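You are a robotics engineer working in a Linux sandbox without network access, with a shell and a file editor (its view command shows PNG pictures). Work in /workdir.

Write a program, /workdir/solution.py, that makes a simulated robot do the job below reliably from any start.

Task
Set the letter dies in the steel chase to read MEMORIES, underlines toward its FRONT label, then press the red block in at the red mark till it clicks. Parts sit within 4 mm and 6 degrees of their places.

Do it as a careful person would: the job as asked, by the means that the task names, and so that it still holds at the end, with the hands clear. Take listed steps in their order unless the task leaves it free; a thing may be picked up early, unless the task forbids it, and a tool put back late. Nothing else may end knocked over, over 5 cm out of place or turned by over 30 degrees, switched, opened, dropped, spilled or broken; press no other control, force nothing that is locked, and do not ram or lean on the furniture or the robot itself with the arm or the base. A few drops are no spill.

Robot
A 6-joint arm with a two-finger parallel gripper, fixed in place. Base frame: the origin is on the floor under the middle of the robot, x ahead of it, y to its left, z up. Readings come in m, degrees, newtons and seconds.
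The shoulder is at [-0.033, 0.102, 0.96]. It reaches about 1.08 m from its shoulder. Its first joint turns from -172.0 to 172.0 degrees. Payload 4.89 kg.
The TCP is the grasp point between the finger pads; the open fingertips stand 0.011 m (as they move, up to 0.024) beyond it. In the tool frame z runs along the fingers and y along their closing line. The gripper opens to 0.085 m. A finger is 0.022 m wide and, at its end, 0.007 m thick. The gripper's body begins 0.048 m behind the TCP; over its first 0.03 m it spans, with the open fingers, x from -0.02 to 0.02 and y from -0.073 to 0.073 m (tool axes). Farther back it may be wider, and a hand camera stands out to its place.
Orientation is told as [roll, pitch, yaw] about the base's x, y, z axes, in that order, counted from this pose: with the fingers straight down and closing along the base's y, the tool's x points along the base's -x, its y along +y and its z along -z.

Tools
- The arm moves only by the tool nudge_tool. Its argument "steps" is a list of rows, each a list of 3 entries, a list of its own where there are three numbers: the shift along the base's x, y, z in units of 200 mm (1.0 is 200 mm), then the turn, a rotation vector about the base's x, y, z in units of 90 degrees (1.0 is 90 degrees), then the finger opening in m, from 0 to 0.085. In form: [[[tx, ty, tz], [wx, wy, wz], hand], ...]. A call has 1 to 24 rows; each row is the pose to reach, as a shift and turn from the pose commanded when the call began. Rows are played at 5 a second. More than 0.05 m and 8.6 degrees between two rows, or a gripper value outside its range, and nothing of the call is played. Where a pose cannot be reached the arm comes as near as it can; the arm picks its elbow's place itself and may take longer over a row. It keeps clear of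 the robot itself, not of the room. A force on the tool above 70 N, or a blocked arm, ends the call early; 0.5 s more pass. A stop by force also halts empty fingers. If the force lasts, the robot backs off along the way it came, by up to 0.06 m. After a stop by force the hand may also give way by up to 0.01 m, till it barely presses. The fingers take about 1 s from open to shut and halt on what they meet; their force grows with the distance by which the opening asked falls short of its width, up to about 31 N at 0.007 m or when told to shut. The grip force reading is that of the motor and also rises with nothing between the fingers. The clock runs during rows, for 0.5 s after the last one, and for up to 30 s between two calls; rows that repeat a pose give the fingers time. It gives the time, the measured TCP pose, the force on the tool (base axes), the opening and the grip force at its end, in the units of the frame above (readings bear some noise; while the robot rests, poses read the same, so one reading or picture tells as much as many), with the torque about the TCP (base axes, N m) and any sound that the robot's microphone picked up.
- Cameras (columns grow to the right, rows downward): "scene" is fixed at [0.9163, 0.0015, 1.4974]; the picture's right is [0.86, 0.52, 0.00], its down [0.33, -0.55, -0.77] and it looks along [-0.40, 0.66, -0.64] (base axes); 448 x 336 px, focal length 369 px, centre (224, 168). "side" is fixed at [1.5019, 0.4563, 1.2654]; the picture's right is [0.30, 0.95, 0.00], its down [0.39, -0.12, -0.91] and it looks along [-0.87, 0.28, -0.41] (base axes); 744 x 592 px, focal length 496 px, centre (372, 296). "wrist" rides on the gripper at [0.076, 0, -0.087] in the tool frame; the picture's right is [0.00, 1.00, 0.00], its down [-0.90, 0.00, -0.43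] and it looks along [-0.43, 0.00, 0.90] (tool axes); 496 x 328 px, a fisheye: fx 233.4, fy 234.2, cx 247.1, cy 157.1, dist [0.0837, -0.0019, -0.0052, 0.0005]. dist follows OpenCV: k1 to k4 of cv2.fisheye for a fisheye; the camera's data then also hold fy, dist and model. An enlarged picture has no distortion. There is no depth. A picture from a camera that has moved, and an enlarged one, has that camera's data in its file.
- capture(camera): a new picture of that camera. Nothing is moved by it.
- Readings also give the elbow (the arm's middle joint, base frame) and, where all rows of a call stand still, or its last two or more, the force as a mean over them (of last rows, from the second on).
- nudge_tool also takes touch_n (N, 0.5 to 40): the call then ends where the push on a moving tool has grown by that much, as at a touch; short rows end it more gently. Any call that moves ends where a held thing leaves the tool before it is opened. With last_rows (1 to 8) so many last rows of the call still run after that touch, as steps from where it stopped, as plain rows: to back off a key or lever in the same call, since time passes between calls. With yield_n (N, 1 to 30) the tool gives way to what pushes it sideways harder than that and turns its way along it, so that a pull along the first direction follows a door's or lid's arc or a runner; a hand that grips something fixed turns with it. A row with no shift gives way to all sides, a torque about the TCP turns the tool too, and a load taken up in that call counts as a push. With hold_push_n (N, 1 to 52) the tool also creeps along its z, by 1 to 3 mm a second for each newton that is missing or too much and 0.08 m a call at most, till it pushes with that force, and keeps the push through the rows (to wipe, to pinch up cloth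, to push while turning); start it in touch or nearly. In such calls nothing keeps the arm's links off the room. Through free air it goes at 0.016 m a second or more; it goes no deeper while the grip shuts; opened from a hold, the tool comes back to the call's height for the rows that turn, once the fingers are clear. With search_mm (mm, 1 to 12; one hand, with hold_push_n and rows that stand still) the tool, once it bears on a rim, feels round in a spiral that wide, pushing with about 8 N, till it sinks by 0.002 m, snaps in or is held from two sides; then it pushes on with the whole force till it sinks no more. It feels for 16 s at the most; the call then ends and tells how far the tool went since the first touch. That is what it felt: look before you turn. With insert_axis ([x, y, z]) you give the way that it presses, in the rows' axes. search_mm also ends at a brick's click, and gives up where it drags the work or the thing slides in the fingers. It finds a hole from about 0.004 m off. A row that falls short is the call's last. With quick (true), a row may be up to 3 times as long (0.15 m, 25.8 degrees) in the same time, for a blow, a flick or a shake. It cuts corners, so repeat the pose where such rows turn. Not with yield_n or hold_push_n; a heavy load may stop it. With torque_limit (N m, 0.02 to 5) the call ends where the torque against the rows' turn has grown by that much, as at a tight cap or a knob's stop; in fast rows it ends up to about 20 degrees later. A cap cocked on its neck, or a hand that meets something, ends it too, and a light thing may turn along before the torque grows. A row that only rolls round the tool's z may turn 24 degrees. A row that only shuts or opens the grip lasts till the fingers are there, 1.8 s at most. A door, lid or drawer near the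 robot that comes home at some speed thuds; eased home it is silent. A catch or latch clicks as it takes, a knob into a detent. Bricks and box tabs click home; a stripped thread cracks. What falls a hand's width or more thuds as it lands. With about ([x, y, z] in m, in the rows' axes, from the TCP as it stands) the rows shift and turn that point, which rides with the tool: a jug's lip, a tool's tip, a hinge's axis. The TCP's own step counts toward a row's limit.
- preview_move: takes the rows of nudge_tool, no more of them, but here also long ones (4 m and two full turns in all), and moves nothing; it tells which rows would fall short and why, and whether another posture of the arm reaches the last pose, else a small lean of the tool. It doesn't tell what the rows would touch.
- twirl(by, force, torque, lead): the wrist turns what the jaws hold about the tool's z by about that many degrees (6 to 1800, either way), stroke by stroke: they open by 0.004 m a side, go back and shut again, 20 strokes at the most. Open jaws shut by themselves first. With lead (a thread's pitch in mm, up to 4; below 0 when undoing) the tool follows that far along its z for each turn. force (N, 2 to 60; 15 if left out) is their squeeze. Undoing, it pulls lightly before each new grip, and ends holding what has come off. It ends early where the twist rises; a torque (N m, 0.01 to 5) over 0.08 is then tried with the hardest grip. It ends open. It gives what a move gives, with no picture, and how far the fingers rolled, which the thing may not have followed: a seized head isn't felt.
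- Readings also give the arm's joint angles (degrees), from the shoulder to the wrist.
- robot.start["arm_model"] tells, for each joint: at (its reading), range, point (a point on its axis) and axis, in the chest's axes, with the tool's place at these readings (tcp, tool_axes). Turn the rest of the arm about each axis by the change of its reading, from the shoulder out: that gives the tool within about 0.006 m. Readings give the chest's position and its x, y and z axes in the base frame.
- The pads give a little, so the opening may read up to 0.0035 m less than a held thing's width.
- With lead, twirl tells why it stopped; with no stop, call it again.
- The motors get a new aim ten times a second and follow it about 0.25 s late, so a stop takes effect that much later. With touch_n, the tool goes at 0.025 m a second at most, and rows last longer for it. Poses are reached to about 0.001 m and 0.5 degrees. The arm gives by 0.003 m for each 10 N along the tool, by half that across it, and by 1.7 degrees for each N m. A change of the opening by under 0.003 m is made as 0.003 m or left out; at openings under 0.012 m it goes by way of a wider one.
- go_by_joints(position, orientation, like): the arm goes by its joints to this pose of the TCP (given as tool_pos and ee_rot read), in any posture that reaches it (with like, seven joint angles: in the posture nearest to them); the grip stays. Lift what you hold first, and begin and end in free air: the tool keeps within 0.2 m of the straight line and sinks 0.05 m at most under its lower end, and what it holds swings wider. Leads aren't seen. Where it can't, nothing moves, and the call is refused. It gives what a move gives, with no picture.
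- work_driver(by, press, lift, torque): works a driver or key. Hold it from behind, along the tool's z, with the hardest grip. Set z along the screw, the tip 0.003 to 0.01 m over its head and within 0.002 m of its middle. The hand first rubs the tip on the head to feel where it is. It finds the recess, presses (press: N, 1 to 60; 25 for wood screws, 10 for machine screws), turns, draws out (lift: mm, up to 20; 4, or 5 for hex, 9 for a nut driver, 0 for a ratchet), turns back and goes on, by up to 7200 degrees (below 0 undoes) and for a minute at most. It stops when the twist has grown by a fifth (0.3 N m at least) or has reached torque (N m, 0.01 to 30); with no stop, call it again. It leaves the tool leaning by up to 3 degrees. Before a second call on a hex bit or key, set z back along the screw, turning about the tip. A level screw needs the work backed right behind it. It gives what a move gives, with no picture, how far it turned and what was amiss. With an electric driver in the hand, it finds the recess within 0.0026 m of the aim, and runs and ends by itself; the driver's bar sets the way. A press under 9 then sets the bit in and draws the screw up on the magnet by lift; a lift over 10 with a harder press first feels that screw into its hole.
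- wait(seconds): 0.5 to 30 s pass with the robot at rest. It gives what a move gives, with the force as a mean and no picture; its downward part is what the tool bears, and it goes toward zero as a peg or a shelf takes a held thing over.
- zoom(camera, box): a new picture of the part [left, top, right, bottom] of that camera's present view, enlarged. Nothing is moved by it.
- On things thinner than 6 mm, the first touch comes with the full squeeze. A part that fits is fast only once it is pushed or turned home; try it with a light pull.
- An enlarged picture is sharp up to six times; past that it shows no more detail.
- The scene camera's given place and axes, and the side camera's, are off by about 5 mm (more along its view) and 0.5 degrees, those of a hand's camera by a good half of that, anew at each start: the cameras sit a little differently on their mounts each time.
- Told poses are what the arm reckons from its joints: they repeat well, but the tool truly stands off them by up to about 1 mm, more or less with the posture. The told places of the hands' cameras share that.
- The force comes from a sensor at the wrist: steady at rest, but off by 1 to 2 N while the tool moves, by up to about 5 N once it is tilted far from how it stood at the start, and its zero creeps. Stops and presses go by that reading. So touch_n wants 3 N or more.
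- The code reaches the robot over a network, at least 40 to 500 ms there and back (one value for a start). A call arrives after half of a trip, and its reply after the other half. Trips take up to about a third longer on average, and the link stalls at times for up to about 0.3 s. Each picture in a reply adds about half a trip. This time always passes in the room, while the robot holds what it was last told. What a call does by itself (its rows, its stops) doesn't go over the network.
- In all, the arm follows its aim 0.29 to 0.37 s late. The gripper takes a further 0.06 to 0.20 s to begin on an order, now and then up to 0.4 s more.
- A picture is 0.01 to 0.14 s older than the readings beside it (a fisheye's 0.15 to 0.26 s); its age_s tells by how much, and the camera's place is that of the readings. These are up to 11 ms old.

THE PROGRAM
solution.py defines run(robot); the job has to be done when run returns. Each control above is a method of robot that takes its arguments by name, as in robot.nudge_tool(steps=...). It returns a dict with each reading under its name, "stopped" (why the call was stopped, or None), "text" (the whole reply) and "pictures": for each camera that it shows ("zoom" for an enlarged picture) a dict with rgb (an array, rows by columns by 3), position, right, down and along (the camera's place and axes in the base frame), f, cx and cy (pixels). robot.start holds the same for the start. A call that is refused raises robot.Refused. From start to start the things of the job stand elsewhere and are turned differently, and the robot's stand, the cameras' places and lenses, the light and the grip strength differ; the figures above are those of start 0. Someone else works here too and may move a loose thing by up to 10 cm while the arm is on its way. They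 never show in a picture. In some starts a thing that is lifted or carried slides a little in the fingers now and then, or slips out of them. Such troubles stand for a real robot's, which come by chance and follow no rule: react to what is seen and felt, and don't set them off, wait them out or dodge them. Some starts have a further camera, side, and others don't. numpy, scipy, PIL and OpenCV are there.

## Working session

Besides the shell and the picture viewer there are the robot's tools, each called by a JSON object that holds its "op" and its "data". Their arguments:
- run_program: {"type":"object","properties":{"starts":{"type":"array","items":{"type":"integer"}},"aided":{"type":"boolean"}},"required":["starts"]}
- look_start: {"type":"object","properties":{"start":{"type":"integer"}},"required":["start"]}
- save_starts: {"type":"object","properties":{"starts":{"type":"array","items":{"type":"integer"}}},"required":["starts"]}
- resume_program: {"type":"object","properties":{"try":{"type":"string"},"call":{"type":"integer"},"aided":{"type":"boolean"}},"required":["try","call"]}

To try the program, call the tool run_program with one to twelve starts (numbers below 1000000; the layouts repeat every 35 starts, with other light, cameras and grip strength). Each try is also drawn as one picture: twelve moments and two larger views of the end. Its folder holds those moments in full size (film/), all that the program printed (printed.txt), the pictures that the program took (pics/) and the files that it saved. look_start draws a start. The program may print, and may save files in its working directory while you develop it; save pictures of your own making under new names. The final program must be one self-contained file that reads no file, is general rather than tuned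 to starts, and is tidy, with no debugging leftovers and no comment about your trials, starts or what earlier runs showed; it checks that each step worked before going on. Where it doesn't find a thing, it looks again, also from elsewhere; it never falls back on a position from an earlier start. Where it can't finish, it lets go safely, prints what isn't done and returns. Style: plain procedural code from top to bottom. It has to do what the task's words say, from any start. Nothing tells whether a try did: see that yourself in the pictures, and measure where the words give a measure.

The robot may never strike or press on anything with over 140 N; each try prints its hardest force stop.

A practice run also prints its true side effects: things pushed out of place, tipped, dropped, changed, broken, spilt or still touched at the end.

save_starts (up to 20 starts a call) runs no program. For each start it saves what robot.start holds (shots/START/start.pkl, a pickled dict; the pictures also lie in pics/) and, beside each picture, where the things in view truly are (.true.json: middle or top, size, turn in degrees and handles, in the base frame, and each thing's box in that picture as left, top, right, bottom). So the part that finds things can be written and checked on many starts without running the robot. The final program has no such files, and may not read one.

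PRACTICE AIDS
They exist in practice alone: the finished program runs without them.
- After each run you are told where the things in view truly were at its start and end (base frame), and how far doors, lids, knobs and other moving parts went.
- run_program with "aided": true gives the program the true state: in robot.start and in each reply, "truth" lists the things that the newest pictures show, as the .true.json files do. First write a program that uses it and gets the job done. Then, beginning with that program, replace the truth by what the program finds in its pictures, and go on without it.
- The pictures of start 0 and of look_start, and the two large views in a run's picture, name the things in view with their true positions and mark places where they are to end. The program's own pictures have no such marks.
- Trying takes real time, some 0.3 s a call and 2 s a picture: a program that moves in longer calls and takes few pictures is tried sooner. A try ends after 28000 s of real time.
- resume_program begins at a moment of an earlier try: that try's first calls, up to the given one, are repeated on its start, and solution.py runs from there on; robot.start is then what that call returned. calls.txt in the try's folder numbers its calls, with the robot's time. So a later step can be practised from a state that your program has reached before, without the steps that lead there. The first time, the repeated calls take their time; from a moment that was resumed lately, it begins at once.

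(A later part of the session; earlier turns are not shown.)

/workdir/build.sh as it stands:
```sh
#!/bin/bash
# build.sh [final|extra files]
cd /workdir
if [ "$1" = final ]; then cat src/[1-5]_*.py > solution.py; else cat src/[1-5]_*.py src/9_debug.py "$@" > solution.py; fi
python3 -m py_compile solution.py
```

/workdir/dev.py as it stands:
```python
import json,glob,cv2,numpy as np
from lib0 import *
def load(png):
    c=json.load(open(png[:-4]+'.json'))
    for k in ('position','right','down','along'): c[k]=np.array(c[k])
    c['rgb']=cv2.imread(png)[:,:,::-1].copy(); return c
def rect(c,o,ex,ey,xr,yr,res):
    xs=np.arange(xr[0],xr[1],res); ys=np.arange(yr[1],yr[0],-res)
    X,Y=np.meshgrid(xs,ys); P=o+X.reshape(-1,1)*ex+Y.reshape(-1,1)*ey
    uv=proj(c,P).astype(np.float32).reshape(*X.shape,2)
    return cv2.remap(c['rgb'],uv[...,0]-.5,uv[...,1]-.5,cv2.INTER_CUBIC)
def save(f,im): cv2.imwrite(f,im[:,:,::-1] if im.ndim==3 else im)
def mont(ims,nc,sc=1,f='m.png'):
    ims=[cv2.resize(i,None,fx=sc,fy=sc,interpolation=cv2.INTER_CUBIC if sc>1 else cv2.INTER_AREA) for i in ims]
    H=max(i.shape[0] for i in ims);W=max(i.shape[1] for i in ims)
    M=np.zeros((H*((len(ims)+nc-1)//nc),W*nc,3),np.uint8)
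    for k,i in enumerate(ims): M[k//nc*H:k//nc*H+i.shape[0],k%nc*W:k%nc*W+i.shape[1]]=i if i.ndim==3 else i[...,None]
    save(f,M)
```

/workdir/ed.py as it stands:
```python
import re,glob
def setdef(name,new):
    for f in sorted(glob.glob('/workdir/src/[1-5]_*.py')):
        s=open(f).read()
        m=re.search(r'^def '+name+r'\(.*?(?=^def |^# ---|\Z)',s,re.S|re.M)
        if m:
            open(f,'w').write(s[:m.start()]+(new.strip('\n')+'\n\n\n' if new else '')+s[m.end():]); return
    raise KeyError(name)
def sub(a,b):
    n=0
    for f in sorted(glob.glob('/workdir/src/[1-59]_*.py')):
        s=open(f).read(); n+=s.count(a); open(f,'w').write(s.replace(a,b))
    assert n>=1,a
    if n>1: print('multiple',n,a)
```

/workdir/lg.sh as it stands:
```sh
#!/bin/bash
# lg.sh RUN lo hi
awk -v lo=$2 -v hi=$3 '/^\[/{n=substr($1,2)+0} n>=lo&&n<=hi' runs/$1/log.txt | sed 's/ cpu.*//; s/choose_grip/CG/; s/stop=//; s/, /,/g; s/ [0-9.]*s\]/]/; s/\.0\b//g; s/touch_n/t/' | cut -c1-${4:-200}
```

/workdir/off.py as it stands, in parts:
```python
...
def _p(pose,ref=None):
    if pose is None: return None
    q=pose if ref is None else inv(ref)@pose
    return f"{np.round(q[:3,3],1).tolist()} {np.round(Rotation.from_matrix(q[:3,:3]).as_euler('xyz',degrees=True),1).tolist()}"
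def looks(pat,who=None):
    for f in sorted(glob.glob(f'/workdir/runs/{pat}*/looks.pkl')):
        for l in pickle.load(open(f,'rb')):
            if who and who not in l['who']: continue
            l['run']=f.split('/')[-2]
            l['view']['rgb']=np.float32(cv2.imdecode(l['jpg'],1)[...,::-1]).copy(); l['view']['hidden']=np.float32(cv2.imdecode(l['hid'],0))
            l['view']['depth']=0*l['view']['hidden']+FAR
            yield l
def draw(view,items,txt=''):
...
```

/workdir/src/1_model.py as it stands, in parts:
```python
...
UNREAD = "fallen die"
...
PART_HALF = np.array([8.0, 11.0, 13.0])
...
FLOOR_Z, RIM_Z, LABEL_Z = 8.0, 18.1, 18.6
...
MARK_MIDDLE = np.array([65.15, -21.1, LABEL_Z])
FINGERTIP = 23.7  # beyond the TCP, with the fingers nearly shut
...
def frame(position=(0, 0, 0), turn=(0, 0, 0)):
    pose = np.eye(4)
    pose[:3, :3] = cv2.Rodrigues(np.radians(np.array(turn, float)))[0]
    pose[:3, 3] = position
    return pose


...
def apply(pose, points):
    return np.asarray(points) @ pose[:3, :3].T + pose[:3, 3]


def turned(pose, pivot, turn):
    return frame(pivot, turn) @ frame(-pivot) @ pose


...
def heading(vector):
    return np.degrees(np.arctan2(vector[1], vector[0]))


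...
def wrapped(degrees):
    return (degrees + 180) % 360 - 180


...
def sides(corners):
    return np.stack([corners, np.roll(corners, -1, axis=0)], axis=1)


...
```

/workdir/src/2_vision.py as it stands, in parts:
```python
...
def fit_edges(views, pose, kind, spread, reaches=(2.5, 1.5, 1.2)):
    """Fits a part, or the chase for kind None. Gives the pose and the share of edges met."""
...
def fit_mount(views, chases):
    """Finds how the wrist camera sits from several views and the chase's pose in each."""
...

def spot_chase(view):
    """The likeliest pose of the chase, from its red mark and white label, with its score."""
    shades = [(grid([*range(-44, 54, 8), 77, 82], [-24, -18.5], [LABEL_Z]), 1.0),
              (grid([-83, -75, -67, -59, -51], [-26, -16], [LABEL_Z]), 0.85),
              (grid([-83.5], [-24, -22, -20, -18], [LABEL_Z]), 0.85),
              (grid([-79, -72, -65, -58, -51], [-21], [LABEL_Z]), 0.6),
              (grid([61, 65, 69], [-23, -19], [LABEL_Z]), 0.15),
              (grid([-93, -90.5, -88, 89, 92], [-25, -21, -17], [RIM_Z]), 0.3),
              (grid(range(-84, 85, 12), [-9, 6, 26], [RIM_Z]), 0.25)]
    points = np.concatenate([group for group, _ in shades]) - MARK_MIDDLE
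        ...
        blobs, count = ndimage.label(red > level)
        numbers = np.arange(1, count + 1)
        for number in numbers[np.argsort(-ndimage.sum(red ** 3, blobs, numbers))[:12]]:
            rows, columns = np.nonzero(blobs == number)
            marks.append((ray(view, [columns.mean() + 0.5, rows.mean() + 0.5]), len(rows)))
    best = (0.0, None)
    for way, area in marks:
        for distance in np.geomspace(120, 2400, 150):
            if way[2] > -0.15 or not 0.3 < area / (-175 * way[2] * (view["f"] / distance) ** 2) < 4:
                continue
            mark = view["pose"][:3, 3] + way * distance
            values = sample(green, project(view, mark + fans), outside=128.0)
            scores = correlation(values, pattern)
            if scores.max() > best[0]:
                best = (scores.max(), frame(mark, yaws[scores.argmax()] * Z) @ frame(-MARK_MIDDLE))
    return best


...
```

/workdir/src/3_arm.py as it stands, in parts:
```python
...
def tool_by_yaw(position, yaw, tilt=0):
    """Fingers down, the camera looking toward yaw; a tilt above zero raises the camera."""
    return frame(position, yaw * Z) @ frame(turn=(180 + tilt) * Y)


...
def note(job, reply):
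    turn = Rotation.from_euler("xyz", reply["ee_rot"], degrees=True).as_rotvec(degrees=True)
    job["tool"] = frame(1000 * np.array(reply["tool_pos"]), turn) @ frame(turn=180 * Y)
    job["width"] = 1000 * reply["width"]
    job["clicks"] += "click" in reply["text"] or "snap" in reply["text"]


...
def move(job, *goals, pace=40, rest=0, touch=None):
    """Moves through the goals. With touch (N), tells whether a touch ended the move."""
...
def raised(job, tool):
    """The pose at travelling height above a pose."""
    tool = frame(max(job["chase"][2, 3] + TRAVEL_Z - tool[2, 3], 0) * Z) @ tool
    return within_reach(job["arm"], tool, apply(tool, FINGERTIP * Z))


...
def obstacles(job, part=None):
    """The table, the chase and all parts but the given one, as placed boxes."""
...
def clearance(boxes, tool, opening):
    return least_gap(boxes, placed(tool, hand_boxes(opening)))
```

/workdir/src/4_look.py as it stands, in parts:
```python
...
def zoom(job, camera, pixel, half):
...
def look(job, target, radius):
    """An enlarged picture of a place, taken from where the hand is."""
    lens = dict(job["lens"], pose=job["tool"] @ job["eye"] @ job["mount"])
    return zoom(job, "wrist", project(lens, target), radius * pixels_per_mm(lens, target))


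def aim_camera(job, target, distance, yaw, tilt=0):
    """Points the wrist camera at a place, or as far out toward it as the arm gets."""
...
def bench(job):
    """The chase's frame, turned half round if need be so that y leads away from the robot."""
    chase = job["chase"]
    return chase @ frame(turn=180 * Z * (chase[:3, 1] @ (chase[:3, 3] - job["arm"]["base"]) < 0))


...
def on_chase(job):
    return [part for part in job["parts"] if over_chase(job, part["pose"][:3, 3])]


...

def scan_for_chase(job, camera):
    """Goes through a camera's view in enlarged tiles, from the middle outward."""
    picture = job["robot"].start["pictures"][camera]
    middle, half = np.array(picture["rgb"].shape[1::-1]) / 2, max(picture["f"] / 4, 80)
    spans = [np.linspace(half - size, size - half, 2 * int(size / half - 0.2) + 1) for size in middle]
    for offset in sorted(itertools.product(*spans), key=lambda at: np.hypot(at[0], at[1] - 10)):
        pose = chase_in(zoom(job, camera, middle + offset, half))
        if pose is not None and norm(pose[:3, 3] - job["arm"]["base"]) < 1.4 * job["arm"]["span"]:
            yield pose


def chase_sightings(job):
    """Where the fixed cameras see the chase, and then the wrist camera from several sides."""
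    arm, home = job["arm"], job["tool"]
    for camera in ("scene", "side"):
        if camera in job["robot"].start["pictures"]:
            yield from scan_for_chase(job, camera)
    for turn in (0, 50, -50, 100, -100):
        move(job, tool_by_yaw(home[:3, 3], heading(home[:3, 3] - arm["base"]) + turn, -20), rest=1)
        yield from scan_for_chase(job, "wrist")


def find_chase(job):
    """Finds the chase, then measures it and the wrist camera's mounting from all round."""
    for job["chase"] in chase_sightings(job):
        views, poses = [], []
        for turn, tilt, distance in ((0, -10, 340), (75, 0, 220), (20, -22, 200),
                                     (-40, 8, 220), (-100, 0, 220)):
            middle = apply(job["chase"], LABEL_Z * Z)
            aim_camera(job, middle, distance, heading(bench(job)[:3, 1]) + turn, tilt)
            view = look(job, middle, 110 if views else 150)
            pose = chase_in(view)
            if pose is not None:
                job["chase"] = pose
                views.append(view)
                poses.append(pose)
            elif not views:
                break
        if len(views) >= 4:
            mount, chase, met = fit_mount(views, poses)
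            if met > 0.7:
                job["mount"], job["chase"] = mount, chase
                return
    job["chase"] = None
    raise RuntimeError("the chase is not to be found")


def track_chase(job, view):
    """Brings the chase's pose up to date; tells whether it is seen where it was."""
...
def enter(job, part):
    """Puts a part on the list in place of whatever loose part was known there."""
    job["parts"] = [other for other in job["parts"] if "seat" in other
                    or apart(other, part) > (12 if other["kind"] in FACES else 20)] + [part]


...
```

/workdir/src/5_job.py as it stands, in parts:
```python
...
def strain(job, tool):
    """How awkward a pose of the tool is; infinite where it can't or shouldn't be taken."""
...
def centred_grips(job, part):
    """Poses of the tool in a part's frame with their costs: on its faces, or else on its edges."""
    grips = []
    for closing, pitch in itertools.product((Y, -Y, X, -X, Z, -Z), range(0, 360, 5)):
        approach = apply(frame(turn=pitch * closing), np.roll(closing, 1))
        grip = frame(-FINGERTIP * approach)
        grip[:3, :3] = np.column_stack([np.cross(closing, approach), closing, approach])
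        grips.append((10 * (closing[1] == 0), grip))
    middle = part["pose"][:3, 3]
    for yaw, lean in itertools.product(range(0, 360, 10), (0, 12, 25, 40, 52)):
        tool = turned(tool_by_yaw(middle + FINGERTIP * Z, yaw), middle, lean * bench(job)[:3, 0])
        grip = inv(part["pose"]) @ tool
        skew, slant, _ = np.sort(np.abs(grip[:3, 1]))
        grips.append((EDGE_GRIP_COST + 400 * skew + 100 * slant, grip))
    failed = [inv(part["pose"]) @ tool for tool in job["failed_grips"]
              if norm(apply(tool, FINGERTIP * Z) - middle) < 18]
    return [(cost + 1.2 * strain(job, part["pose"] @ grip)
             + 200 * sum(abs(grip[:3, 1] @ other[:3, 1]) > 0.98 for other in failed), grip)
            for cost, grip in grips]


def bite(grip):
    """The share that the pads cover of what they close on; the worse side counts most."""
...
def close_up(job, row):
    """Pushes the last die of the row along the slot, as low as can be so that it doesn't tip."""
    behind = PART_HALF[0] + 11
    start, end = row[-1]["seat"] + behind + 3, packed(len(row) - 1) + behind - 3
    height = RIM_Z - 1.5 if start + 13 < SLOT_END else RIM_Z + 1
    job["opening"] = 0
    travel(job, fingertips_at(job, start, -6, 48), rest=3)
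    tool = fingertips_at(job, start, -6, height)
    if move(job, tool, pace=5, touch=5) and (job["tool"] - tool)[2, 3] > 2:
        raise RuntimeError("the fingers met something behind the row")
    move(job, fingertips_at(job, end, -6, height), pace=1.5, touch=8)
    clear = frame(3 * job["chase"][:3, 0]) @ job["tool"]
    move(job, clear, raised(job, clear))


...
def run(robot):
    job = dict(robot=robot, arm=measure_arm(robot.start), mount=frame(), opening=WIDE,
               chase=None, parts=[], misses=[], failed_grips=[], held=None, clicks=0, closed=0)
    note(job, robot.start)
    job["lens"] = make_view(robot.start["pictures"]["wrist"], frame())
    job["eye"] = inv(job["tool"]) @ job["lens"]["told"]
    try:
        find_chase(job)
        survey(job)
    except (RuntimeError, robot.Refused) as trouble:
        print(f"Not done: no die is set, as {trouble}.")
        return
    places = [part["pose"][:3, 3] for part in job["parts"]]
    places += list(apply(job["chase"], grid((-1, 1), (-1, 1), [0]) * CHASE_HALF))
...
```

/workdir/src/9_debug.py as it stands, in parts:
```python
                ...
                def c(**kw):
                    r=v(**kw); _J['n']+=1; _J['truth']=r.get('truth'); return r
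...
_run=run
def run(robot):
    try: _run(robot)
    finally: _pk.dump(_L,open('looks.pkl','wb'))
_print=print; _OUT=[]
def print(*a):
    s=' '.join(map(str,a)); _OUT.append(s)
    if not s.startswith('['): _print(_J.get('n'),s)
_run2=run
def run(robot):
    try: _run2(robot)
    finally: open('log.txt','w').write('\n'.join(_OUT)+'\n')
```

View /workdir/m.jpg

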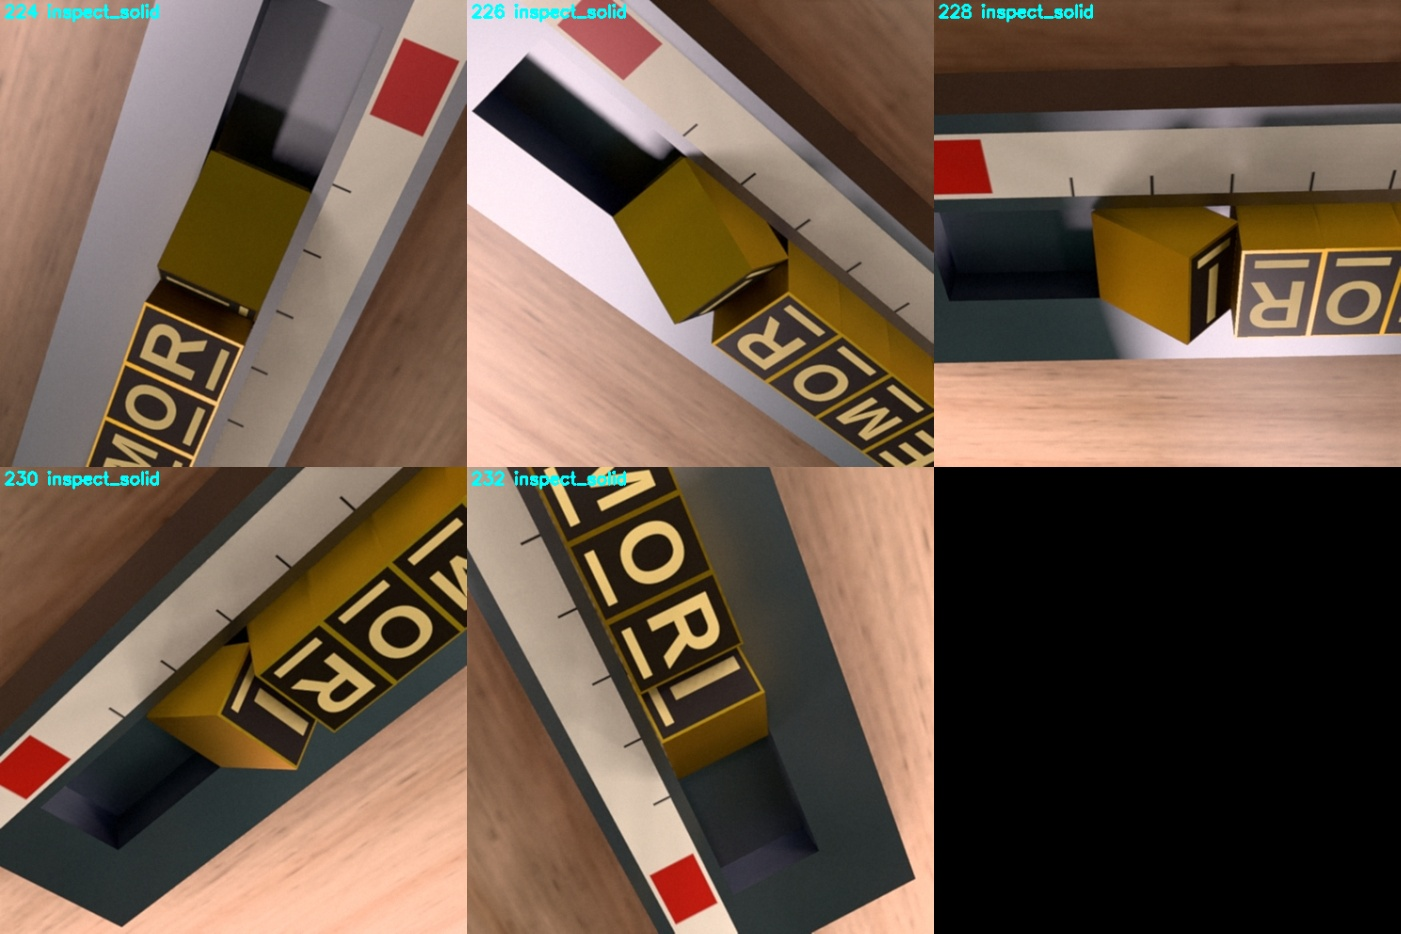

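```bash
cd /workdir && cat > e5.py <<'E'
from ed import *
sub('''    clear = frame(3 * job["chase"][:3, 0]) @ job["tool"]
    move(job, clear, raised(job, clear))
''','''    # The arm has given under the push, so the fingers go well back before they rise.
    move(job, frame(9 * job["chase"][:3, 0]) @ job["tool"], pace=3, rest=1)
    move(job, raised(job, job["tool"]), pace=12)
''')
E
python3 e5.py; cat > t15.py <<'E'
exec(open('t12.py').read().split("if __name__")[0])
def E(p,e): 
    q=frame(p); q[:3,:3]=Rotation.from_euler('xyz',e,degrees=True).as_matrix(); return q
l=[l for l in looks('014_start49') if l['n']==232][0]; j=l['job']; pickle.dump(j,open('j49.pkl','wb'))
part=dict(kind=UNREAD,pose=j['chase']@E([22.2,-0.4,21.6],[0.3,51.6,179.6])); enter(j,part)
B=obstacles(j,part); m=part['pose'][:3,3]
for lean in (18,25):
  tool=turned(tool_by_yaw(m+FINGERTIP*Z,heading(j['chase'][:3,0])),m,lean*bench(j)[:3,0]); c=inv(part['pose'])@tool
  w=2*PART_HALF@np.abs(c[:3,1]); print(lean,strain(j,tool),w)
  for back in (2.5,4.5,6.5,8.5,10.5):
    for off in (0,4.5,-4.5):
        g=frame(off*c[:3,0])@c@frame(-back*Z); print(back,off,round(bite(g),3),[round(clearance(B,part['pose']@g,w+e),1) for e in (0,5,6)])
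E
python3 t15.py
```

```text
18 20.416568137008518 29.96380651343735
2.5 0 0.2 [np.float64(-0.0), np.float64(-0.0), np.float64(-0.0)]
2.5 4.5 0.2 [np.float64(-0.0), np.float64(-0.0), np.float64(-0.0)]
2.5 -4.5 0.16 [np.float64(-0.0), np.float64(-0.0), np.float64(-0.0)]
4.5 0 0.2 [np.float64(0.9), np.float64(0.4), np.float64(0.3)]
4.5 4.5 0.2 [np.float64(0.6), np.float64(0.4), np.float64(0.3)]
4.5 -4.5 0.16 [np.float64(0.9), np.float64(0.4), np.float64(0.3)]
6.5 0 0.12 [np.float64(2.8), np.float64(2.3), np.float64(2.2)]
6.5 4.5 0.12 [np.float64(0.6), np.float64(2.3), np.float64(2.2)]
6.5 -4.5 0.12 [np.float64(2.8), np.float64(2.3), np.float64(2.2)]
8.5 0 0.04 [np.float64(4.4), np.float64(4.2), np.float64(4.1)]
8.5 4.5 0.04 [np.float64(0.6), np.float64(3.1), np.float64(3.6)]
8.5 -4.5 0.04 [np.float64(4.7), np.float64(4.2), np.float64(4.1)]
10.5 0 0.0 [np.float64(4.4), np.float64(4.4), np.float64(4.4)]
10.5 4.5 0.0 [np.float64(2.1), np.float64(3.1), np.float64(3.6)]
10.5 -4.5 0.0 [np.float64(6.6), np.float64(6.1), np.float64(6.0)]
25 27.420106557762274 32.22099403426113
2.5 0 0.2 [np.float64(-0.0), np.float64(-0.0), np.float64(-0.0)]
2.5 4.5 0.2 [np.float64(-0.0), np.float64(-0.0), np.float64(-0.0)]
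2.5 -4.5 0.2 [np.float64(-0.0), np.float64(-0.0), np.float64(-0.0)]
4.5 0 0.2 [np.float64(-0.0), np.float64(-0.0), np.float64(-0.0)]
4.5 4.5 0.2 [np.float64(-0.0), np.float64(-0.0), np.float64(-0.0)]
4.5 -4.5 0.2 [np.float64(-0.0), np.float64(-0.0), np.float64(-0.0)]
6.5 0 0.067 [np.float64(-0.0), np.float64(-0.0), np.float64(-0.0)]
6.5 4.5 0.067 [np.float64(-0.0), np.float64(-0.0), np.float64(-0.0)]
6.5 -4.5 0.067 [np.float64(-0.0), np.float64(-0.0), np.float64(-0.0)]
8.5 0 0.0 [np.float64(1.4), np.float64(0.7), np.float64(0.5)]
8.5 4.5 0.0 [np.float64(1.4), np.float64(0.7), np.float64(0.5)]
8.5 -4.5 0.0 [np.float64(1.4), np.float64(0.7), np.float64(0.5)]
10.5 0 0.0 [np.float64(3.2), np.float64(2.5), np.float64(2.3)]
10.5 4.5 0.0 [np.float64(3.2), np.float64(2.5), np.float64(2.3)]
10.5 -4.5 0.0 [np.float64(3.2), np.float64(2.5), np.float64(2.3)]
```

```bash
cd /workdir && cat > e5.py <<'E'
from ed import *
sub('(0, 12, 25, 40, 52))','(0, 6, 12, 15, 18, 21, 30, 40, 52))')
E
python3 e5.py; ./build.sh
```

```text
(no output)
```

{"op": "resume_program", "data": {"try": "014_start81", "call": 135}}

```text
start 81: the program crashed; ended at 322 s after 0 calls; force stops 0; side effects: none; picture: runs/015_start81/film.png
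truly, at the start (base frame, m): steel chase middle [0.795, 0.627, 0.769], turned -64.0 degrees; letter die middle [0.721, 0.481, 0.773], turned -7.0 degrees; letter die middle [0.717, 0.564, 0.773], turned -97.0 degrees; letter die middle [0.569, 0.647, 0.773], turned -114.0 degrees; letter die middle [0.681, 0.595, 0.773], turned 48.0 degrees; letter die middle [0.661, 0.552, 0.773], turned -76.0 degrees; letter die middle [0.799, 0.408, 0.773], turned -112.0 degrees; letter die middle [0.775, 0.495, 0.773], turned 143.0 degrees; letter die middle [0.633, 0.651, 0.773], turned -21.0 degrees; locking block middle [0.838, 0.439, 0.768], turned -132.0 degrees
truly, at the end (base frame, m): steel chase middle [0.795, 0.627, 0.769], turned -64.0 degrees; letter die middle [0.767, 0.686, 0.781], turned -64.0 degrees; letter die middle [0.774, 0.671, 0.781], turned -64.0 degrees; letter die middle [0.781, 0.657, 0.781], turned -64.0 degrees; letter die middle [0.788, 0.642, 0.782], turned -64.0 degrees; letter die middle [0.798, 0.621, 0.782], turned -64.0 degrees; letter die middle [0.799, 0.408, 0.773], turned -112.0 degrees; letter die middle [0.775, 0.495, 0.773], turned 143.0 degrees; letter die middle [0.633, 0.651, 0.773], turned -21.0 degrees; locking block middle [0.838, 0.439, 0.768], turned -132.0 degrees; card tag middle [1.03, 0.814, 0.761], turned -48.0 degrees; card tag middle [0.981, 0.872, 0.761], turned -42.0 degrees; card tag middle [1.085, 0.763, 0.761], turned -43.0 degrees; window frame middle [0.623, 0.942, 0.761], turned -49.0 degrees; tulle piece middle [0.907, 0.962, 0.763], its own corners [[0.836, 0.969, 0.76], [0.917, 0.897, 0.76], [0.976, 0.954, 0.76], [0.895, 1.025, 0.76]], 100% lying open; window backing middle [0.701, 1.017, 0.761], turned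 -44.0 degrees
Traceback (most recent call last):
  File "solution.py", line 1502, in run
    try: _run2(robot)
         ~~~~~^^^^^^^
  File "solution.py", line 1494, in run
    try: _run(robot)
         ~~~~^^^^^^^
  File "solution.py", line 1407, in run
    job["lens"] = make_view(robot.start["pictures"]["wrist"], frame())
                            ~~~~~~~~~~~~~~~~~~~~~~~^^^^^^^^^
KeyError: 'wrist'
```

```bash
cd /workdir && python3 - <<'E'
s=open('src/9_debug.py').read()
s=s.replace('''def run(robot):
    try: _run2(robot)''','''def run(robot):
    if 'wrist' not in robot.start.get('pictures',{}):
        robot.start['pictures']={c:robot.capture(camera=c)['pictures'][c] for c in('wrist','scene')}
    try: _run2(robot)''')
open('src/9_debug.py','w').write(s)
E
./build.sh
```

```text
(no output)
```

{"op": "resume_program", "data": {"try": "014_start81", "call": 135}}

```text
start 81: the program ran to its end; ended at 506 s after 94 calls; force stops 1, the hardest at 71 N; side effects: none; picture: runs/016_start81/film.png
truly, at the start (base frame, m): steel chase middle [0.795, 0.627, 0.769], turned -64.0 degrees; letter die middle [0.721, 0.481, 0.773], turned -7.0 degrees; letter die middle [0.717, 0.564, 0.773], turned -97.0 degrees; letter die middle [0.569, 0.647, 0.773], turned -114.0 degrees; letter die middle [0.681, 0.595, 0.773], turned 48.0 degrees; letter die middle [0.661, 0.552, 0.773], turned -76.0 degrees; letter die middle [0.799, 0.408, 0.773], turned -112.0 degrees; letter die middle [0.775, 0.495, 0.773], turned 143.0 degrees; letter die middle [0.633, 0.651, 0.773], turned -21.0 degrees; locking block middle [0.838, 0.439, 0.768], turned -132.0 degrees
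truly, at the end (base frame, m): steel chase middle [0.795, 0.627, 0.769], turned -64.0 degrees; letter die middle [0.767, 0.686, 0.781], turned -64.0 degrees; letter die middle [0.774, 0.671, 0.781], turned -64.0 degrees; letter die middle [0.781, 0.657, 0.781], turned -64.0 degrees; letter die middle [0.788, 0.642, 0.782], turned -64.0 degrees; letter die middle [0.798, 0.621, 0.782], turned -64.0 degrees; letter die middle [0.799, 0.408, 0.773], turned -112.0 degrees; letter die middle [0.775, 0.495, 0.773], turned 143.0 degrees; letter die middle [0.633, 0.651, 0.773], turned -21.0 degrees; locking block middle [0.838, 0.439, 0.768], turned -132.0 degrees; window frame middle [0.623, 0.942, 0.761], turned -49.0 degrees; window backing middle [0.701, 1.017, 0.761], turned -44.0 degrees; powdered tag middle [0.5, 1.046, 0.761], turned 40.0 degrees; rose dish middle [0.598, 1.106, 0.773], turned -46.0 degrees; tulle piece middle [0.907, 0.962, 0.763], its own corners [[0.836, 0.969, 0.76], [0.917, 0.897, 0.76], [0.976, 0.954, 0.76], [0.895, 1.025, 0.76]], 100% lying open; card tag middle [0.981, 0.872, 0.761], turned -42.0 degrees
92    TEXT 92 stopped in row 11: the force on the tool passed its limit at 71 N (the readings are from after the stop); the commanded pose is now the measured one
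92 Not done: no die is set, as a move was stopped (stopped in row 11: the force on the tool passed its limit at 71 N (the readings are from after the stop); the commanded pose is now the measured one).
```

```bash
cd /workdir && ./lg.sh 016_start81 0 100 120 | awk 'NR<14 || /chase_in/' ; grep -n nudge runs/016_start81/calls.txt | tail -12 | cut -c1-200; python3 - <<'E'
import pickle,numpy as np
print(np.array([pickle.load(open(f'/workdir/shots/{s}/start.pkl','rb'))['tool_pos'] for s in range(35)]).round(2).T)
E
```

```text
[1] spot_chase 0.60 [698.7,1529.4,348.9] [0,0,-54]
[2] spot_chase 0.74 [534.5,618.3,604.8] [0,0,111]
[3] spot_chase 0.64 [1039.6,607.6,1403.1] [0,0,-168]
[4] spot_chase 0.63 [546.5,957.3,-103.8] [0,0,109.5]
[5] spot_chase 0.60 [810.5,1416.7,382.2] [0,0,-57]
[6] spot_chase 0.73 [524.7,625.4,580.4] [0,0,111]
[7] spot_chase 0.73 [1248.2,1143.4,150.2] [0,0,142.5]
[8] spot_chase 0.54 [795.4,678.7,1478.5] [0,0,-66]
[9] spot_chase 0.64 [806.5,1439,354.3] [0,0,-55.5]
[10] spot_chase 0.74 [545.2,610.9,628.8] [0,0,112.5]
[11] spot_chase 0.76 [1040,614.3,1395.1] [0,0,-168]
[12] spot_chase 0.76 [24.8,-21.3,-154.7] [0,0,-82.5]
[13] spot_chase 0.78 [1273.5,1215.2,10.7] [0,0,144]
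[24] chase_in [797.6,629.7,751.2] [0,0,-64] met 0.92
[26] chase_in [796.7,628.4,750.1] [0,0,-64] met 0.76
[30] chase_in [797.4,630.6,751.4] [0,0,-63.9] met 0.75
[34] chase_in [798.2,628.6,751.4] [0,0,-64.1] met 0.85
[56] chase_in [630.4,762.3,816] [0,0,-44.3] met 0.59
[59] chase_in [795.6,627.6,751.5] [0,0,-63.8] met 0.72
[61] chase_in [796.5,628.5,750.2] [0,0,-64] met 0.76
[69] chase_in [798.1,628.2,751.2] [0,0,-64.1] met 0.82
[72] chase_in [799.5,626.9,750.8] [0,0,-64.2] met 0.86
[74] chase_in [796.5,628.4,750.2] [0,0,-64] met 0.76
[78] chase_in [797.7,630.6,751.5] [0,0,-63.9] met 0.76
[80] chase_in [818.4,618.1,712.4] [0,0,-63.9] met 0.55
[87] chase_in [798.5,628,751.1] [0,0,-64.1] met 0.89
[89] chase_in [796.6,628.3,750.1] [0,0,-64.1] met 0.76
[91] chase_in [478.8,994.2,555.1] [0,0,137.6] met 0.65
201:201 441.6 s nudge_tool
203:203 446.4 s nudge_tool
205:205 451.1 s nudge_tool
208:208 457.9 s nudge_tool
210:210 461.7 s nudge_tool
212:212 466.8 s nudge_tool
214:214 471.5 s nudge_tool
216:216 476.6 s nudge_tool
218:218 481.6 s nudge_tool
225:225 495.3 s nudge_tool
227:227 500.5 s nudge_tool
229:229 506.1 s nudge_tool
[[ 0.33  0.24  0.31  0.1   0.56  0.21  0.26  0.32  0.54  0.18  0.56  0.09
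   0.47  0.43  0.57  0.42  0.55  0.15  0.56  0.47  0.41  0.09  0.2   0.12
   0.52  0.59  0.21  0.14  0.15  0.46  0.22  0.62  0.64  0.31  0.13]
 [ 0.43  0.47  0.43  0.47 -0.07  0.52  0.34  0.52  0.16  0.41 -0.03  0.51
   0.35  0.3   0.18  0.48  0.24  0.6   0.03  0.31  0.29  0.54  0.5   0.55
   0.2   0.08  0.5   0.55  0.47  0.35  0.49  0.01  0.07  0.4   0.59]
 [ 1.07  1.05  1.02  1.04  1.09  1.07  1.03  1.07  1.04  1.1   1.11  1.1
   1.01  1.08  1.03  1.09  1.09  1.05  1.01  1.06  1.09  1.02  1.04  1.05
   1.06  1.04  1.    1.09  1.09  1.05  1.06  1.04  1.04  1.03  1.08]]
```

View /workdir/runs/016_start81/film.png

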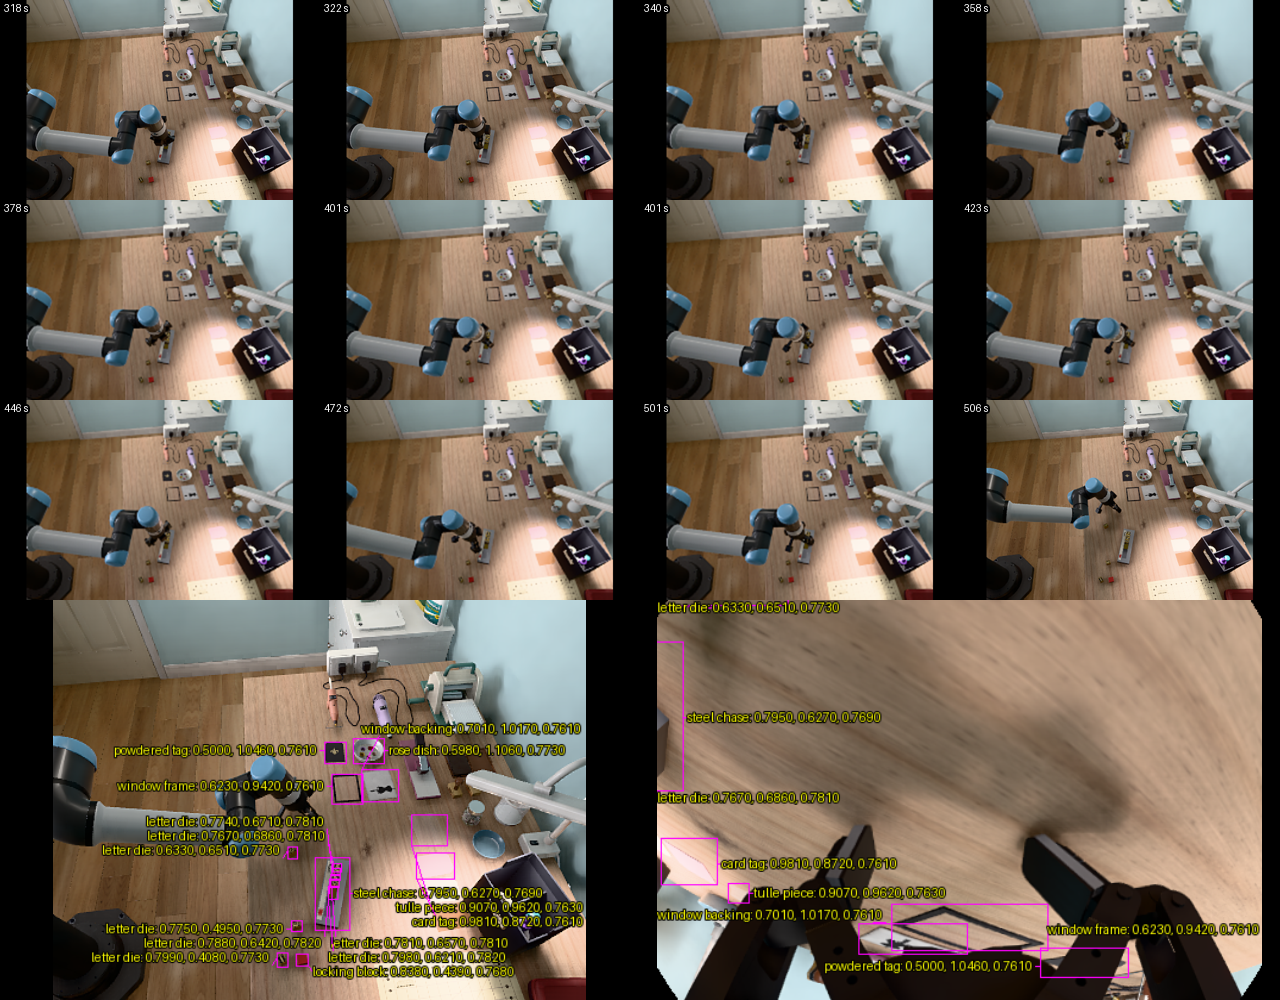

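```bash
cd /workdir; nproc; cat > t16.py <<'E'
exec(open('off.py').read())
from multiprocessing import Pool
def f(l):
    cv2.setNumThreads(1)
    v=l['view']; j=l['job']; score,pose=spot_chase(v)
    if pose is None: return l['run'],l['n'],len(on_chase(j)),0,0,0,999
    sight = apply(pose, MARK_MIDDLE) - v["pose"][:3, 3]
    fits = [fit_edges([v], frame(s * sight) @ pose, None, [20, 20, 20, 0, 0, 3], (3, 3, 2, 1.5)) for s in np.linspace(-0.09, 0.24, 12)]
    p, met = max(fits, key=lambda fit: fit[1])
    return l['run'],l['n'],len(on_chase(j)),round(wrapped(heading(-j['tool'][:3,0])-heading(j['chase'][:3,1]))),round(float(score),2),round(float(met),2),round(norm((p-j['chase'])[:3,3]))
L=[l for r in ('014_start56','014_start54','010_start29','010_start2','013_start0') for l in looks(r,'view_chase') if l['run']==r][::2]
with Pool(4) as p:
    for r in p.map(f,L): print(*r)
E
time python3 t16.py
```

```text
2
014_start56 13 0 0 0.72 0.22 91
014_start56 17 0 -60 0.93 0.92 0
014_start56 57 2 0 0.8 0.52 52
014_start56 78 3 0 0.83 0.53 53
014_start56 108 5 0 0.81 0.54 54
014_start56 139 7 0 0.79 0.5 54
014_start56 179 9 0 0.78 0.45 106
014_start56 183 8 -60 0.85 0.82 1
014_start54 18 0 60 0.7 0.0 1829
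014_start54 33 0 0 0.72 0.93 0
014_start54 37 0 -60 0.91 0.95 1
014_start54 61 1 0 0.71 0.93 1
014_start54 73 1 0 0.7 0.92 0
014_start54 85 1 0 0.71 0.92 0
014_start54 132 2 0 0.71 0.4 182
014_start54 136 2 -60 0.89 0.92 1
014_start54 190 4 0 0.72 0.48 55
014_start54 220 6 0 0.8 0.48 56
014_start54 251 8 0 0.77 0.8 3
014_start54 293 8 60 0.66 0.42 37
010_start29 13 0 -180 0.88 0.89 0
010_start29 48 0 180 0.85 0.45 53
010_start29 78 2 -180 0.83 0.4 49
010_start29 119 3 180 0.84 0.85 0
010_start29 155 3 -180 0.83 0.87 1
010_start29 193 5 -180 0.83 0.88 0
010_start29 223 7 -180 0.82 0.87 0
010_start29 266 9 -180 0.69 0.46 777
010_start2 36 1 0 0.74 0.39 375
010_start2 65 2 0 0.72 0.52 54
010_start2 86 3 0 0.72 0.5 50
010_start2 116 5 0 0.77 0.54 54
010_start2 147 7 0 0.77 0.51 54
010_start2 186 9 0 0.74 0.42 619
013_start0 15 0 60 0.76 0.89 0
013_start0 36 1 0 0.82 0.85 1
013_start0 49 1 60 0.76 0.84 0
013_start0 77 1 0 0.82 0.86 0
013_start0 108 3 0 0.81 0.85 0
013_start0 122 3 60 0.74 0.82 1
013_start0 150 3 0 0.79 0.85 1
013_start0 209 4 0 0.8 0.85 1
013_start0 239 6 0 0.82 0.5 48
013_start0 252 6 60 0.77 0.53 635
013_start0 279 6 0 0.82 0.48 43
013_start0 326 8 0 0.81 0.45 89
013_start0 343 8 60 0.74 0.81 1
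013_start0 369 8 0 0.81 0.49 49
013_start0 411 8 60 0.71 0.43 49
real	0m33.940s
user	1m4.832s
sys	0m1.186s
```

```bash
cd /workdir && for r in runs/0{09,10,11,12,13,14}*; do [ -f $r/log.txt ] && echo "$(basename $r) $(grep -a 'chase_in\|fit_mount' $r/log.txt | head -7 | sed -E 's/.*chase_in \[[^,]*,[^,]*, ([0-9]*)[^ ]* .*met ([0-9.]*).*/\1:\2/; s/^\[([0-9]*).*fit_mount.*, ([0-9]*)\.[0-9]\] \[0.0, 0.0.*\] ([0-9.]*) cpu.*/ => \2 \3 n\1/' | tr '\n' ' ')"; done; cat t1.py | head -30; ls shots | tr '\n' ' '
```

```text
010_start11 754:0.73 757:0.72 757:0.94 757:0.85 757:0.85 757:0.87  => 760 0.98 n11 
010_start13 756:0.88 759:0.82 760:0.96 759:0.88 760:0.87 760:0.86  => 761 0.99 n11 
010_start14 759:0.69 752:0.85 753:0.93 753:0.85 752:0.87 752:0.92  => 758 0.98 n11 
010_start2 754:0.70 756:0.85 756:0.87 757:0.88 755:0.85 755:0.87  => 760 0.97 n13 
010_start29 759:0.70 753:0.65 753:0.97 754:0.72 752:0.91 752:0.81  => 761 0.98 n11 
010_start33 762:0.70 757:0.86 757:0.96 758:0.87 757:0.88 757:0.86  => 761 0.98 n11 
011_start0 755:0.75 763:0.81 763:0.95 763:0.86 763:0.81 763:0.82  => 760 0.99 n11 
011_start1 752:0.72 758:0.85 758:0.95 758:0.87 757:0.94 757:0.86  => 760 0.97 n14 
011_start13 756:0.88 759:0.81 760:0.97 759:0.88 760:0.87 760:0.85  => 761 0.99 n11 
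011_start2 754:0.70 756:0.85 756:0.87 758:0.87 755:0.86 756:0.88  => 761 0.97 n13 
011_start5 758:0.73 754:0.82 755:0.97 756:0.85 755:0.94 755:0.87  => 761 0.98 n11 
012_start0 755:0.75 762:0.82 763:0.96 763:0.86 763:0.80 763:0.82  => 760 0.99 n11 
012_start13 756:0.88 759:0.82 760:0.96 760:0.88 760:0.87 760:0.85  => 761 0.99 n11 
012_start14 759:0.69 752:0.83 753:0.93 753:0.85 752:0.87 752:0.92  => 761 0.97 n11 
012_start2 754:0.70 756:0.85 756:0.87 758:0.87 755:0.85 756:0.87  => 761 0.97 n13 
013_start0 755:0.75 762:0.82 763:0.95 763:0.86 763:0.80 763:0.82  => 760 0.99 n11 
013_start11 754:0.73 757:0.72 757:0.94 757:0.85 757:0.85 757:0.87  => 761 1.00 n11 
013_start14 759:0.69 752:0.85 753:0.92 753:0.85 752:0.86 752:0.92  => 759 0.98 n11 
013_start25 757:0.73 757:0.82 757:0.91 757:0.88 757:0.93 756:0.86  => 759 0.93 n11 
014_start46 763:0.71 759:0.73 758:0.90 759:0.85 725:0.53 759:0.95  => 764 0.90 n11 
014_start49 761:0.97 752:0.80 751:0.95 753:0.86 751:0.93  => 760 0.98 n26 
014_start54 752:0.69 756:0.84 756:0.92 757:0.86 756:0.94 756:0.86  => 761 0.94 n14 
014_start56 762:0.71 757:0.82 756:0.97 757:0.82 757:0.93 756:0.89  => 761 0.96 n11 
014_start81 751:0.73 750:0.85 750:0.91 751:0.84 717:0.60 751:0.95  => 760 0.87 n14 
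014_start84 739:0.75 758:0.76 758:0.93 758:0.86 758:0.89 759:0.91  => 760 0.98 n26 
exec(open('src/1_model.py').read()+open('src/2_vision.py').read())
import pickle,time
from tab import things
for s in range(40):
    d=pickle.load(open(f'shots/{s}/start.pkl','rb')); ch=[t for t in things(s) if t['name']=='steel chase'][0]; t0=time.time()
    print(s,end=' ')
    for c,p in d['pictures'].items():
        sc,pose=spot_chase(make_view(p,frame()))
        if pose is None: print(c,'none',end=' | '); continue
        print(c,f"{sc:.2f} {norm(pose[:3,3]+9*Z-1000*np.array(ch['centre'])):4.0f} {wrapped(heading(pose[:3,0])-ch['yaw']):4.0f}",end=' | ')
    print(round(time.time()-t0,1))
0 1 10 11 12 13 14 15 16 17 18 19 2 20 21 22 23 24 25 26 27 28 29 3 30 31 32 33 34 35 36 37 38 39 4 5 6 7 8 9 
```

```bash
cd /workdir && cat > e5.py <<'E'
from ed import *
sub('''def spot_chase(view):
    """The likeliest pose of the chase, from its red mark and white label, with its score."""''',
'''def spot_chase(view, height, leeway):
    """The likeliest pose of the chase near a height, from its mark and label, with its score."""''')
sub('''            if way[2] > -0.15 or not 0.3 < area / (-175 * way[2] * (view["f"] / distance) ** 2) < 4:
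                continue
            mark = view["pose"][:3, 3] + way * distance
''','''            mark = view["pose"][:3, 3] + way * distance
            expected = -175 * way[2] * (view["f"] / distance) ** 2
            if abs(mark[2] - LABEL_Z - height) > leeway or not 0.3 * expected < area < 4 * expected:
                continue
''')
setdef('chase_in','''
def chase_in(view, height, leeway):
    """The chase's pose if a view shows it on a table of about this height, or else None."""
    score, pose = spot_chase(view, height, leeway)
    if score < 0.5:
        return None
    sight = apply(pose, MARK_MIDDLE) - view["pose"][:3, 3]
    guesses = [frame(stretch * sight) @ pose for stretch in np.linspace(-0.24, 0.24, 17)]
    fits = [fit_edges([view], guess, None, [20, 20, 20, 0, 0, 3], (3, 3, 2, 1.5))
            for guess in guesses if abs(guess[2, 3] - height) < leeway + 5]
    pose, met = max(fits, key=lambda fit: fit[1])
    return pose if met > 0.6 and score + met > 1.35 else None
''')
setdef('scan_for_chase','''
def scan_for_chase(job, camera):
    """Goes through a camera's view in enlarged tiles, from the middle outward."""
    picture = job["robot"].start["pictures"][camera]
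    middle, half = np.array(picture["rgb"].shape[1::-1]) / 2, max(picture["f"] / 4, 80)
    spans = [np.linspace(half - size, size - half, 2 * int(size / half - 0.2) + 1) for size in middle]
    for offset in sorted(itertools.product(*spans), key=lambda at: np.hypot(at[0], at[1] - 10)):
        pose = chase_in(zoom(job, camera, middle + offset, half), job["home"][2] - 330, 230)
        if pose is not None and norm(pose[:3, 3] - job["arm"]["base"]) < 1.4 * job["arm"]["span"]:
            yield pose
''')
setdef('chase_sightings','''
def chase_sightings(job):
    """Where the fixed cameras see the chase, and then the wrist camera from several sides."""
    for camera in ("scene", "side"):
        if camera in job["robot"].start["pictures"]:
            yield from scan_for_chase(job, camera)
    for turn in (0, 50, -50, 100, -100):
        yaw = heading(job["home"] - job["arm"]["base"]) + turn
        move(job, tool_by_yaw(job["home"], yaw, -20), rest=1)
        yield from scan_for_chase(job, "wrist")
''')
setdef('find_chase','''
def find_chase(job):
    """Finds the chase, then measures it and the wrist camera's mounting from all round."""
    for job["chase"] in chase_sightings(job):
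        # The hand keeps its height until its own camera has borne the sighting out.
        aloft = 1.2 * (job["home"][2] - job["chase"][2, 3]) + 30
        views, poses = [], []
        for turn, tilt, distance in ((0, -10, aloft), (75, 0, 220), (20, -22, 200),
                                     (-40, 8, 220), (-100, 0, 220)):
            middle = apply(job["chase"], LABEL_Z * Z)
            aim_camera(job, middle, distance, heading(bench(job)[:3, 1]) + turn, tilt)
            view = look(job, middle, 110 if views else 150)
            pose = chase_in(view, job["chase"][2, 3], 15 if views else 60)
            if pose is not None:
                job["chase"] = pose
                views.append(view)
                poses.append(pose)
            elif not views:
                break
        if len(views) >= 4:
            mount, chase, met = fit_mount(views, poses)
            if met > 0.7:
                job["mount"], job["chase"] = mount, chase
                return
    raise RuntimeError("the chase is not to be found")
''')
sub('''            pose = chase_in(view)
            if pose is not None:
                job["parts"] = off''','''            pose = chase_in(view, job["chase"][2, 3], 10)
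            if pose is not None:
                job["parts"] = off''')
sub('''    note(job, robot.start)
''','''    note(job, robot.start)
    job["home"] = job["tool"][:3, 3]
''')
sub("""        robot.start['pictures']={c""","""        robot.nudge_tool(steps=[[[-.08*k,-.08*k,.09*k],[0,0,0],.085] for k in range(1,12)]); robot.start.update(robot.nudge_tool(steps=[[[-.12*k,-.01*k,0],[0,0,0],.085] for k in range(1,12)]))
        robot.start['pictures']={c""")
E
python3 e5.py; cat > t16.py <<'E'
exec(open('off.py').read())
from multiprocessing import Pool
_f=fit_edges; M=[]
def fit_edges(*a):
    r=_f(*a); M.append(r[1]); return r
def f(run):
    cv2.setNumThreads(1); L=[l for l in looks(run) if l['run']==run]; out=[]
    ch=[l for l in L if 'view_chase' in l['who']][0]['job']['chase']; home=L[0]['job']['tool'][2,3]; k=0
    for l in L:
        M[:]=[0]
        if l['who'][0]=='scan_for_chase': p=chase_in(l['view'],home-330,230); t='s'; c=ch
        elif l['who'][1]=='find_chase': p=chase_in(l['view'],756,15); t='f'; c=ch
        elif l['who'][1]=='view_chase':
            k+=1
            if k%4 or k>30: continue
            c=l['job']['chase']; p=chase_in(l['view'],c[2,3],10); t='v'
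        else: continue
        e=None if p is None else round(norm((p-c)[:3,3]))
        out.append(f"{t}{100*max(M):.0f}"+('-' if e is None else f'!{e}' if e>(25 if t!='v' else 4) else ''))
    return run+' '+' '.join(out)
R=[os.path.basename(r) for r in sorted(glob.glob('runs/01[014]*'))] if (os:=__import__('os')) else 0
with Pool(2) as p:
    for r in p.imap(f,R): print(r)
E
time python3 t16.py
```

```text
010_start11 s72 f72 f94 f85 f85 f87 v83 v81 v79 v77 v74
010_start13 s88 f82 f96 f88 f87 f86 v87 v82 v78
010_start14 s69 f85 f93 f85 f87 f92 v85 v82 v79 v79 v77 v87 v73
010_start2 s75- s41- s71 f85 f87 f88 f85 f87 v91 v86 v83
010_start29 s71 f65 f38- f72 f91 f81 v87 v87 v87
010_start33 s71 f86 f96 f87 f88 f86 v86 v83 v79
011_start0 s75 f80 f96 f86 f81 f82 v84
011_start1 s44- s47- s45- s72 f85 f95 f87 f94 f86 v88
011_start13 s88 f82 f97 f88 f87 f86 v82 v82
011_start2 s75- s41- s42- f85 f87 f87 f85 f87 v87
011_start5 s74 f82 f97 f86 f94 f87 v90
014_start46 s71 f73 f90 f85 f86 f95 v86 v82 v87 v78 v76 v73
014_start49 s43- s0- s39- s74 s44- s38- s40- s46- s41- s35- s42- s37- s74- s0- s41- s97 f42- f94 f86 f31- f93 v85 v21- v82 v79 v78 v22- v84
014_start54 s67 s67 s68 s71 f84 f92 f86 f94 f86 v93 v93 v92 v92 v88 v24-
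014_start56 s72 f82 f97 f82 f94 f89 v93 v39- v42-
014_start81 s47- s40- s46- s73 f84 f91 f85 f91 f95 v88 v89 v90 v84 v83 v84 v84
014_start84 s79- s48- s49- s55- s42- s0- s50- s53- s47- s43- s29- s0- s48- s49- s42- s74!39 f76 f93 f86 f89 f92 v24- v32- v34- v85 v38- v33- v35-
real	0m57.532s
user	1m42.940s
sys	0m5.380s
```

```bash
cd /workdir && cat > t17.py <<'E'
exec(open('off.py').read())
ims=[]
for run,sel in (('010_start29',lambda l:l['n']==5),('014_start49',lambda l:l['n'] in(18,24,4)),('014_start56',lambda l:l['n']==108),('014_start84',lambda l:l['n'] in(1,16,100)),('010_start2',lambda l:l['n']==1)):
    L=[l for l in looks(run) if l['run']==run]; ch=[l for l in L if 'view_chase' in l['who']][0]['job']['chase']
    for l in filter(sel,L):
        sc,p=spot_chase(l['view'],756,15 if l['n']>16 or l['n']==5 else 230)
        ims.append(draw(l['view'],[(None,p,(0,255,0))],f"{run[9:]} {l['n']} {sc:.2f}")); print(run,l['n'],sc,_p(p,ch))
mont(ims,3,.85,'m.jpg')
E
python3 t17.py
```

```text
010_start29 5 0.8114932672143416 [-5.0, 3.9, 3.1] [0.0, 0.0, -1.3]
014_start49 4 0.6136082336541031 [39.3, -49.5, 145.6] [0.0, 0.0, 0.3]
014_start49 18 0.6841661807689142 [-186.9, 175.1, 7.1] [0.0, 0.0, -68.7]
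014_start49 24 0.7259587924541395 [3.2, 11.2, -9.8] [0.0, 0.0, -2.7]
014_start56 108 0.712661026566754 [3.3, 1.2, -13.6] [0.0, 0.0, 2.1]
014_start84 1 0.5630567729409679 [31.8, -54.5, 138.1] [0.0, 0.0, 0.6]
014_start84 16 0.9599798018182703 [-7.6, -6.9, -1.2] [0.0, 0.0, -0.9]
014_start84 100 0.7110307091532633 [158.1, 221.1, -11.6] [0.0, 0.0, -108.9]
010_start2 1 0.5841424026123095 [-7.7, -7.9, 4.4] [0.0, 0.0, -0.9]
```

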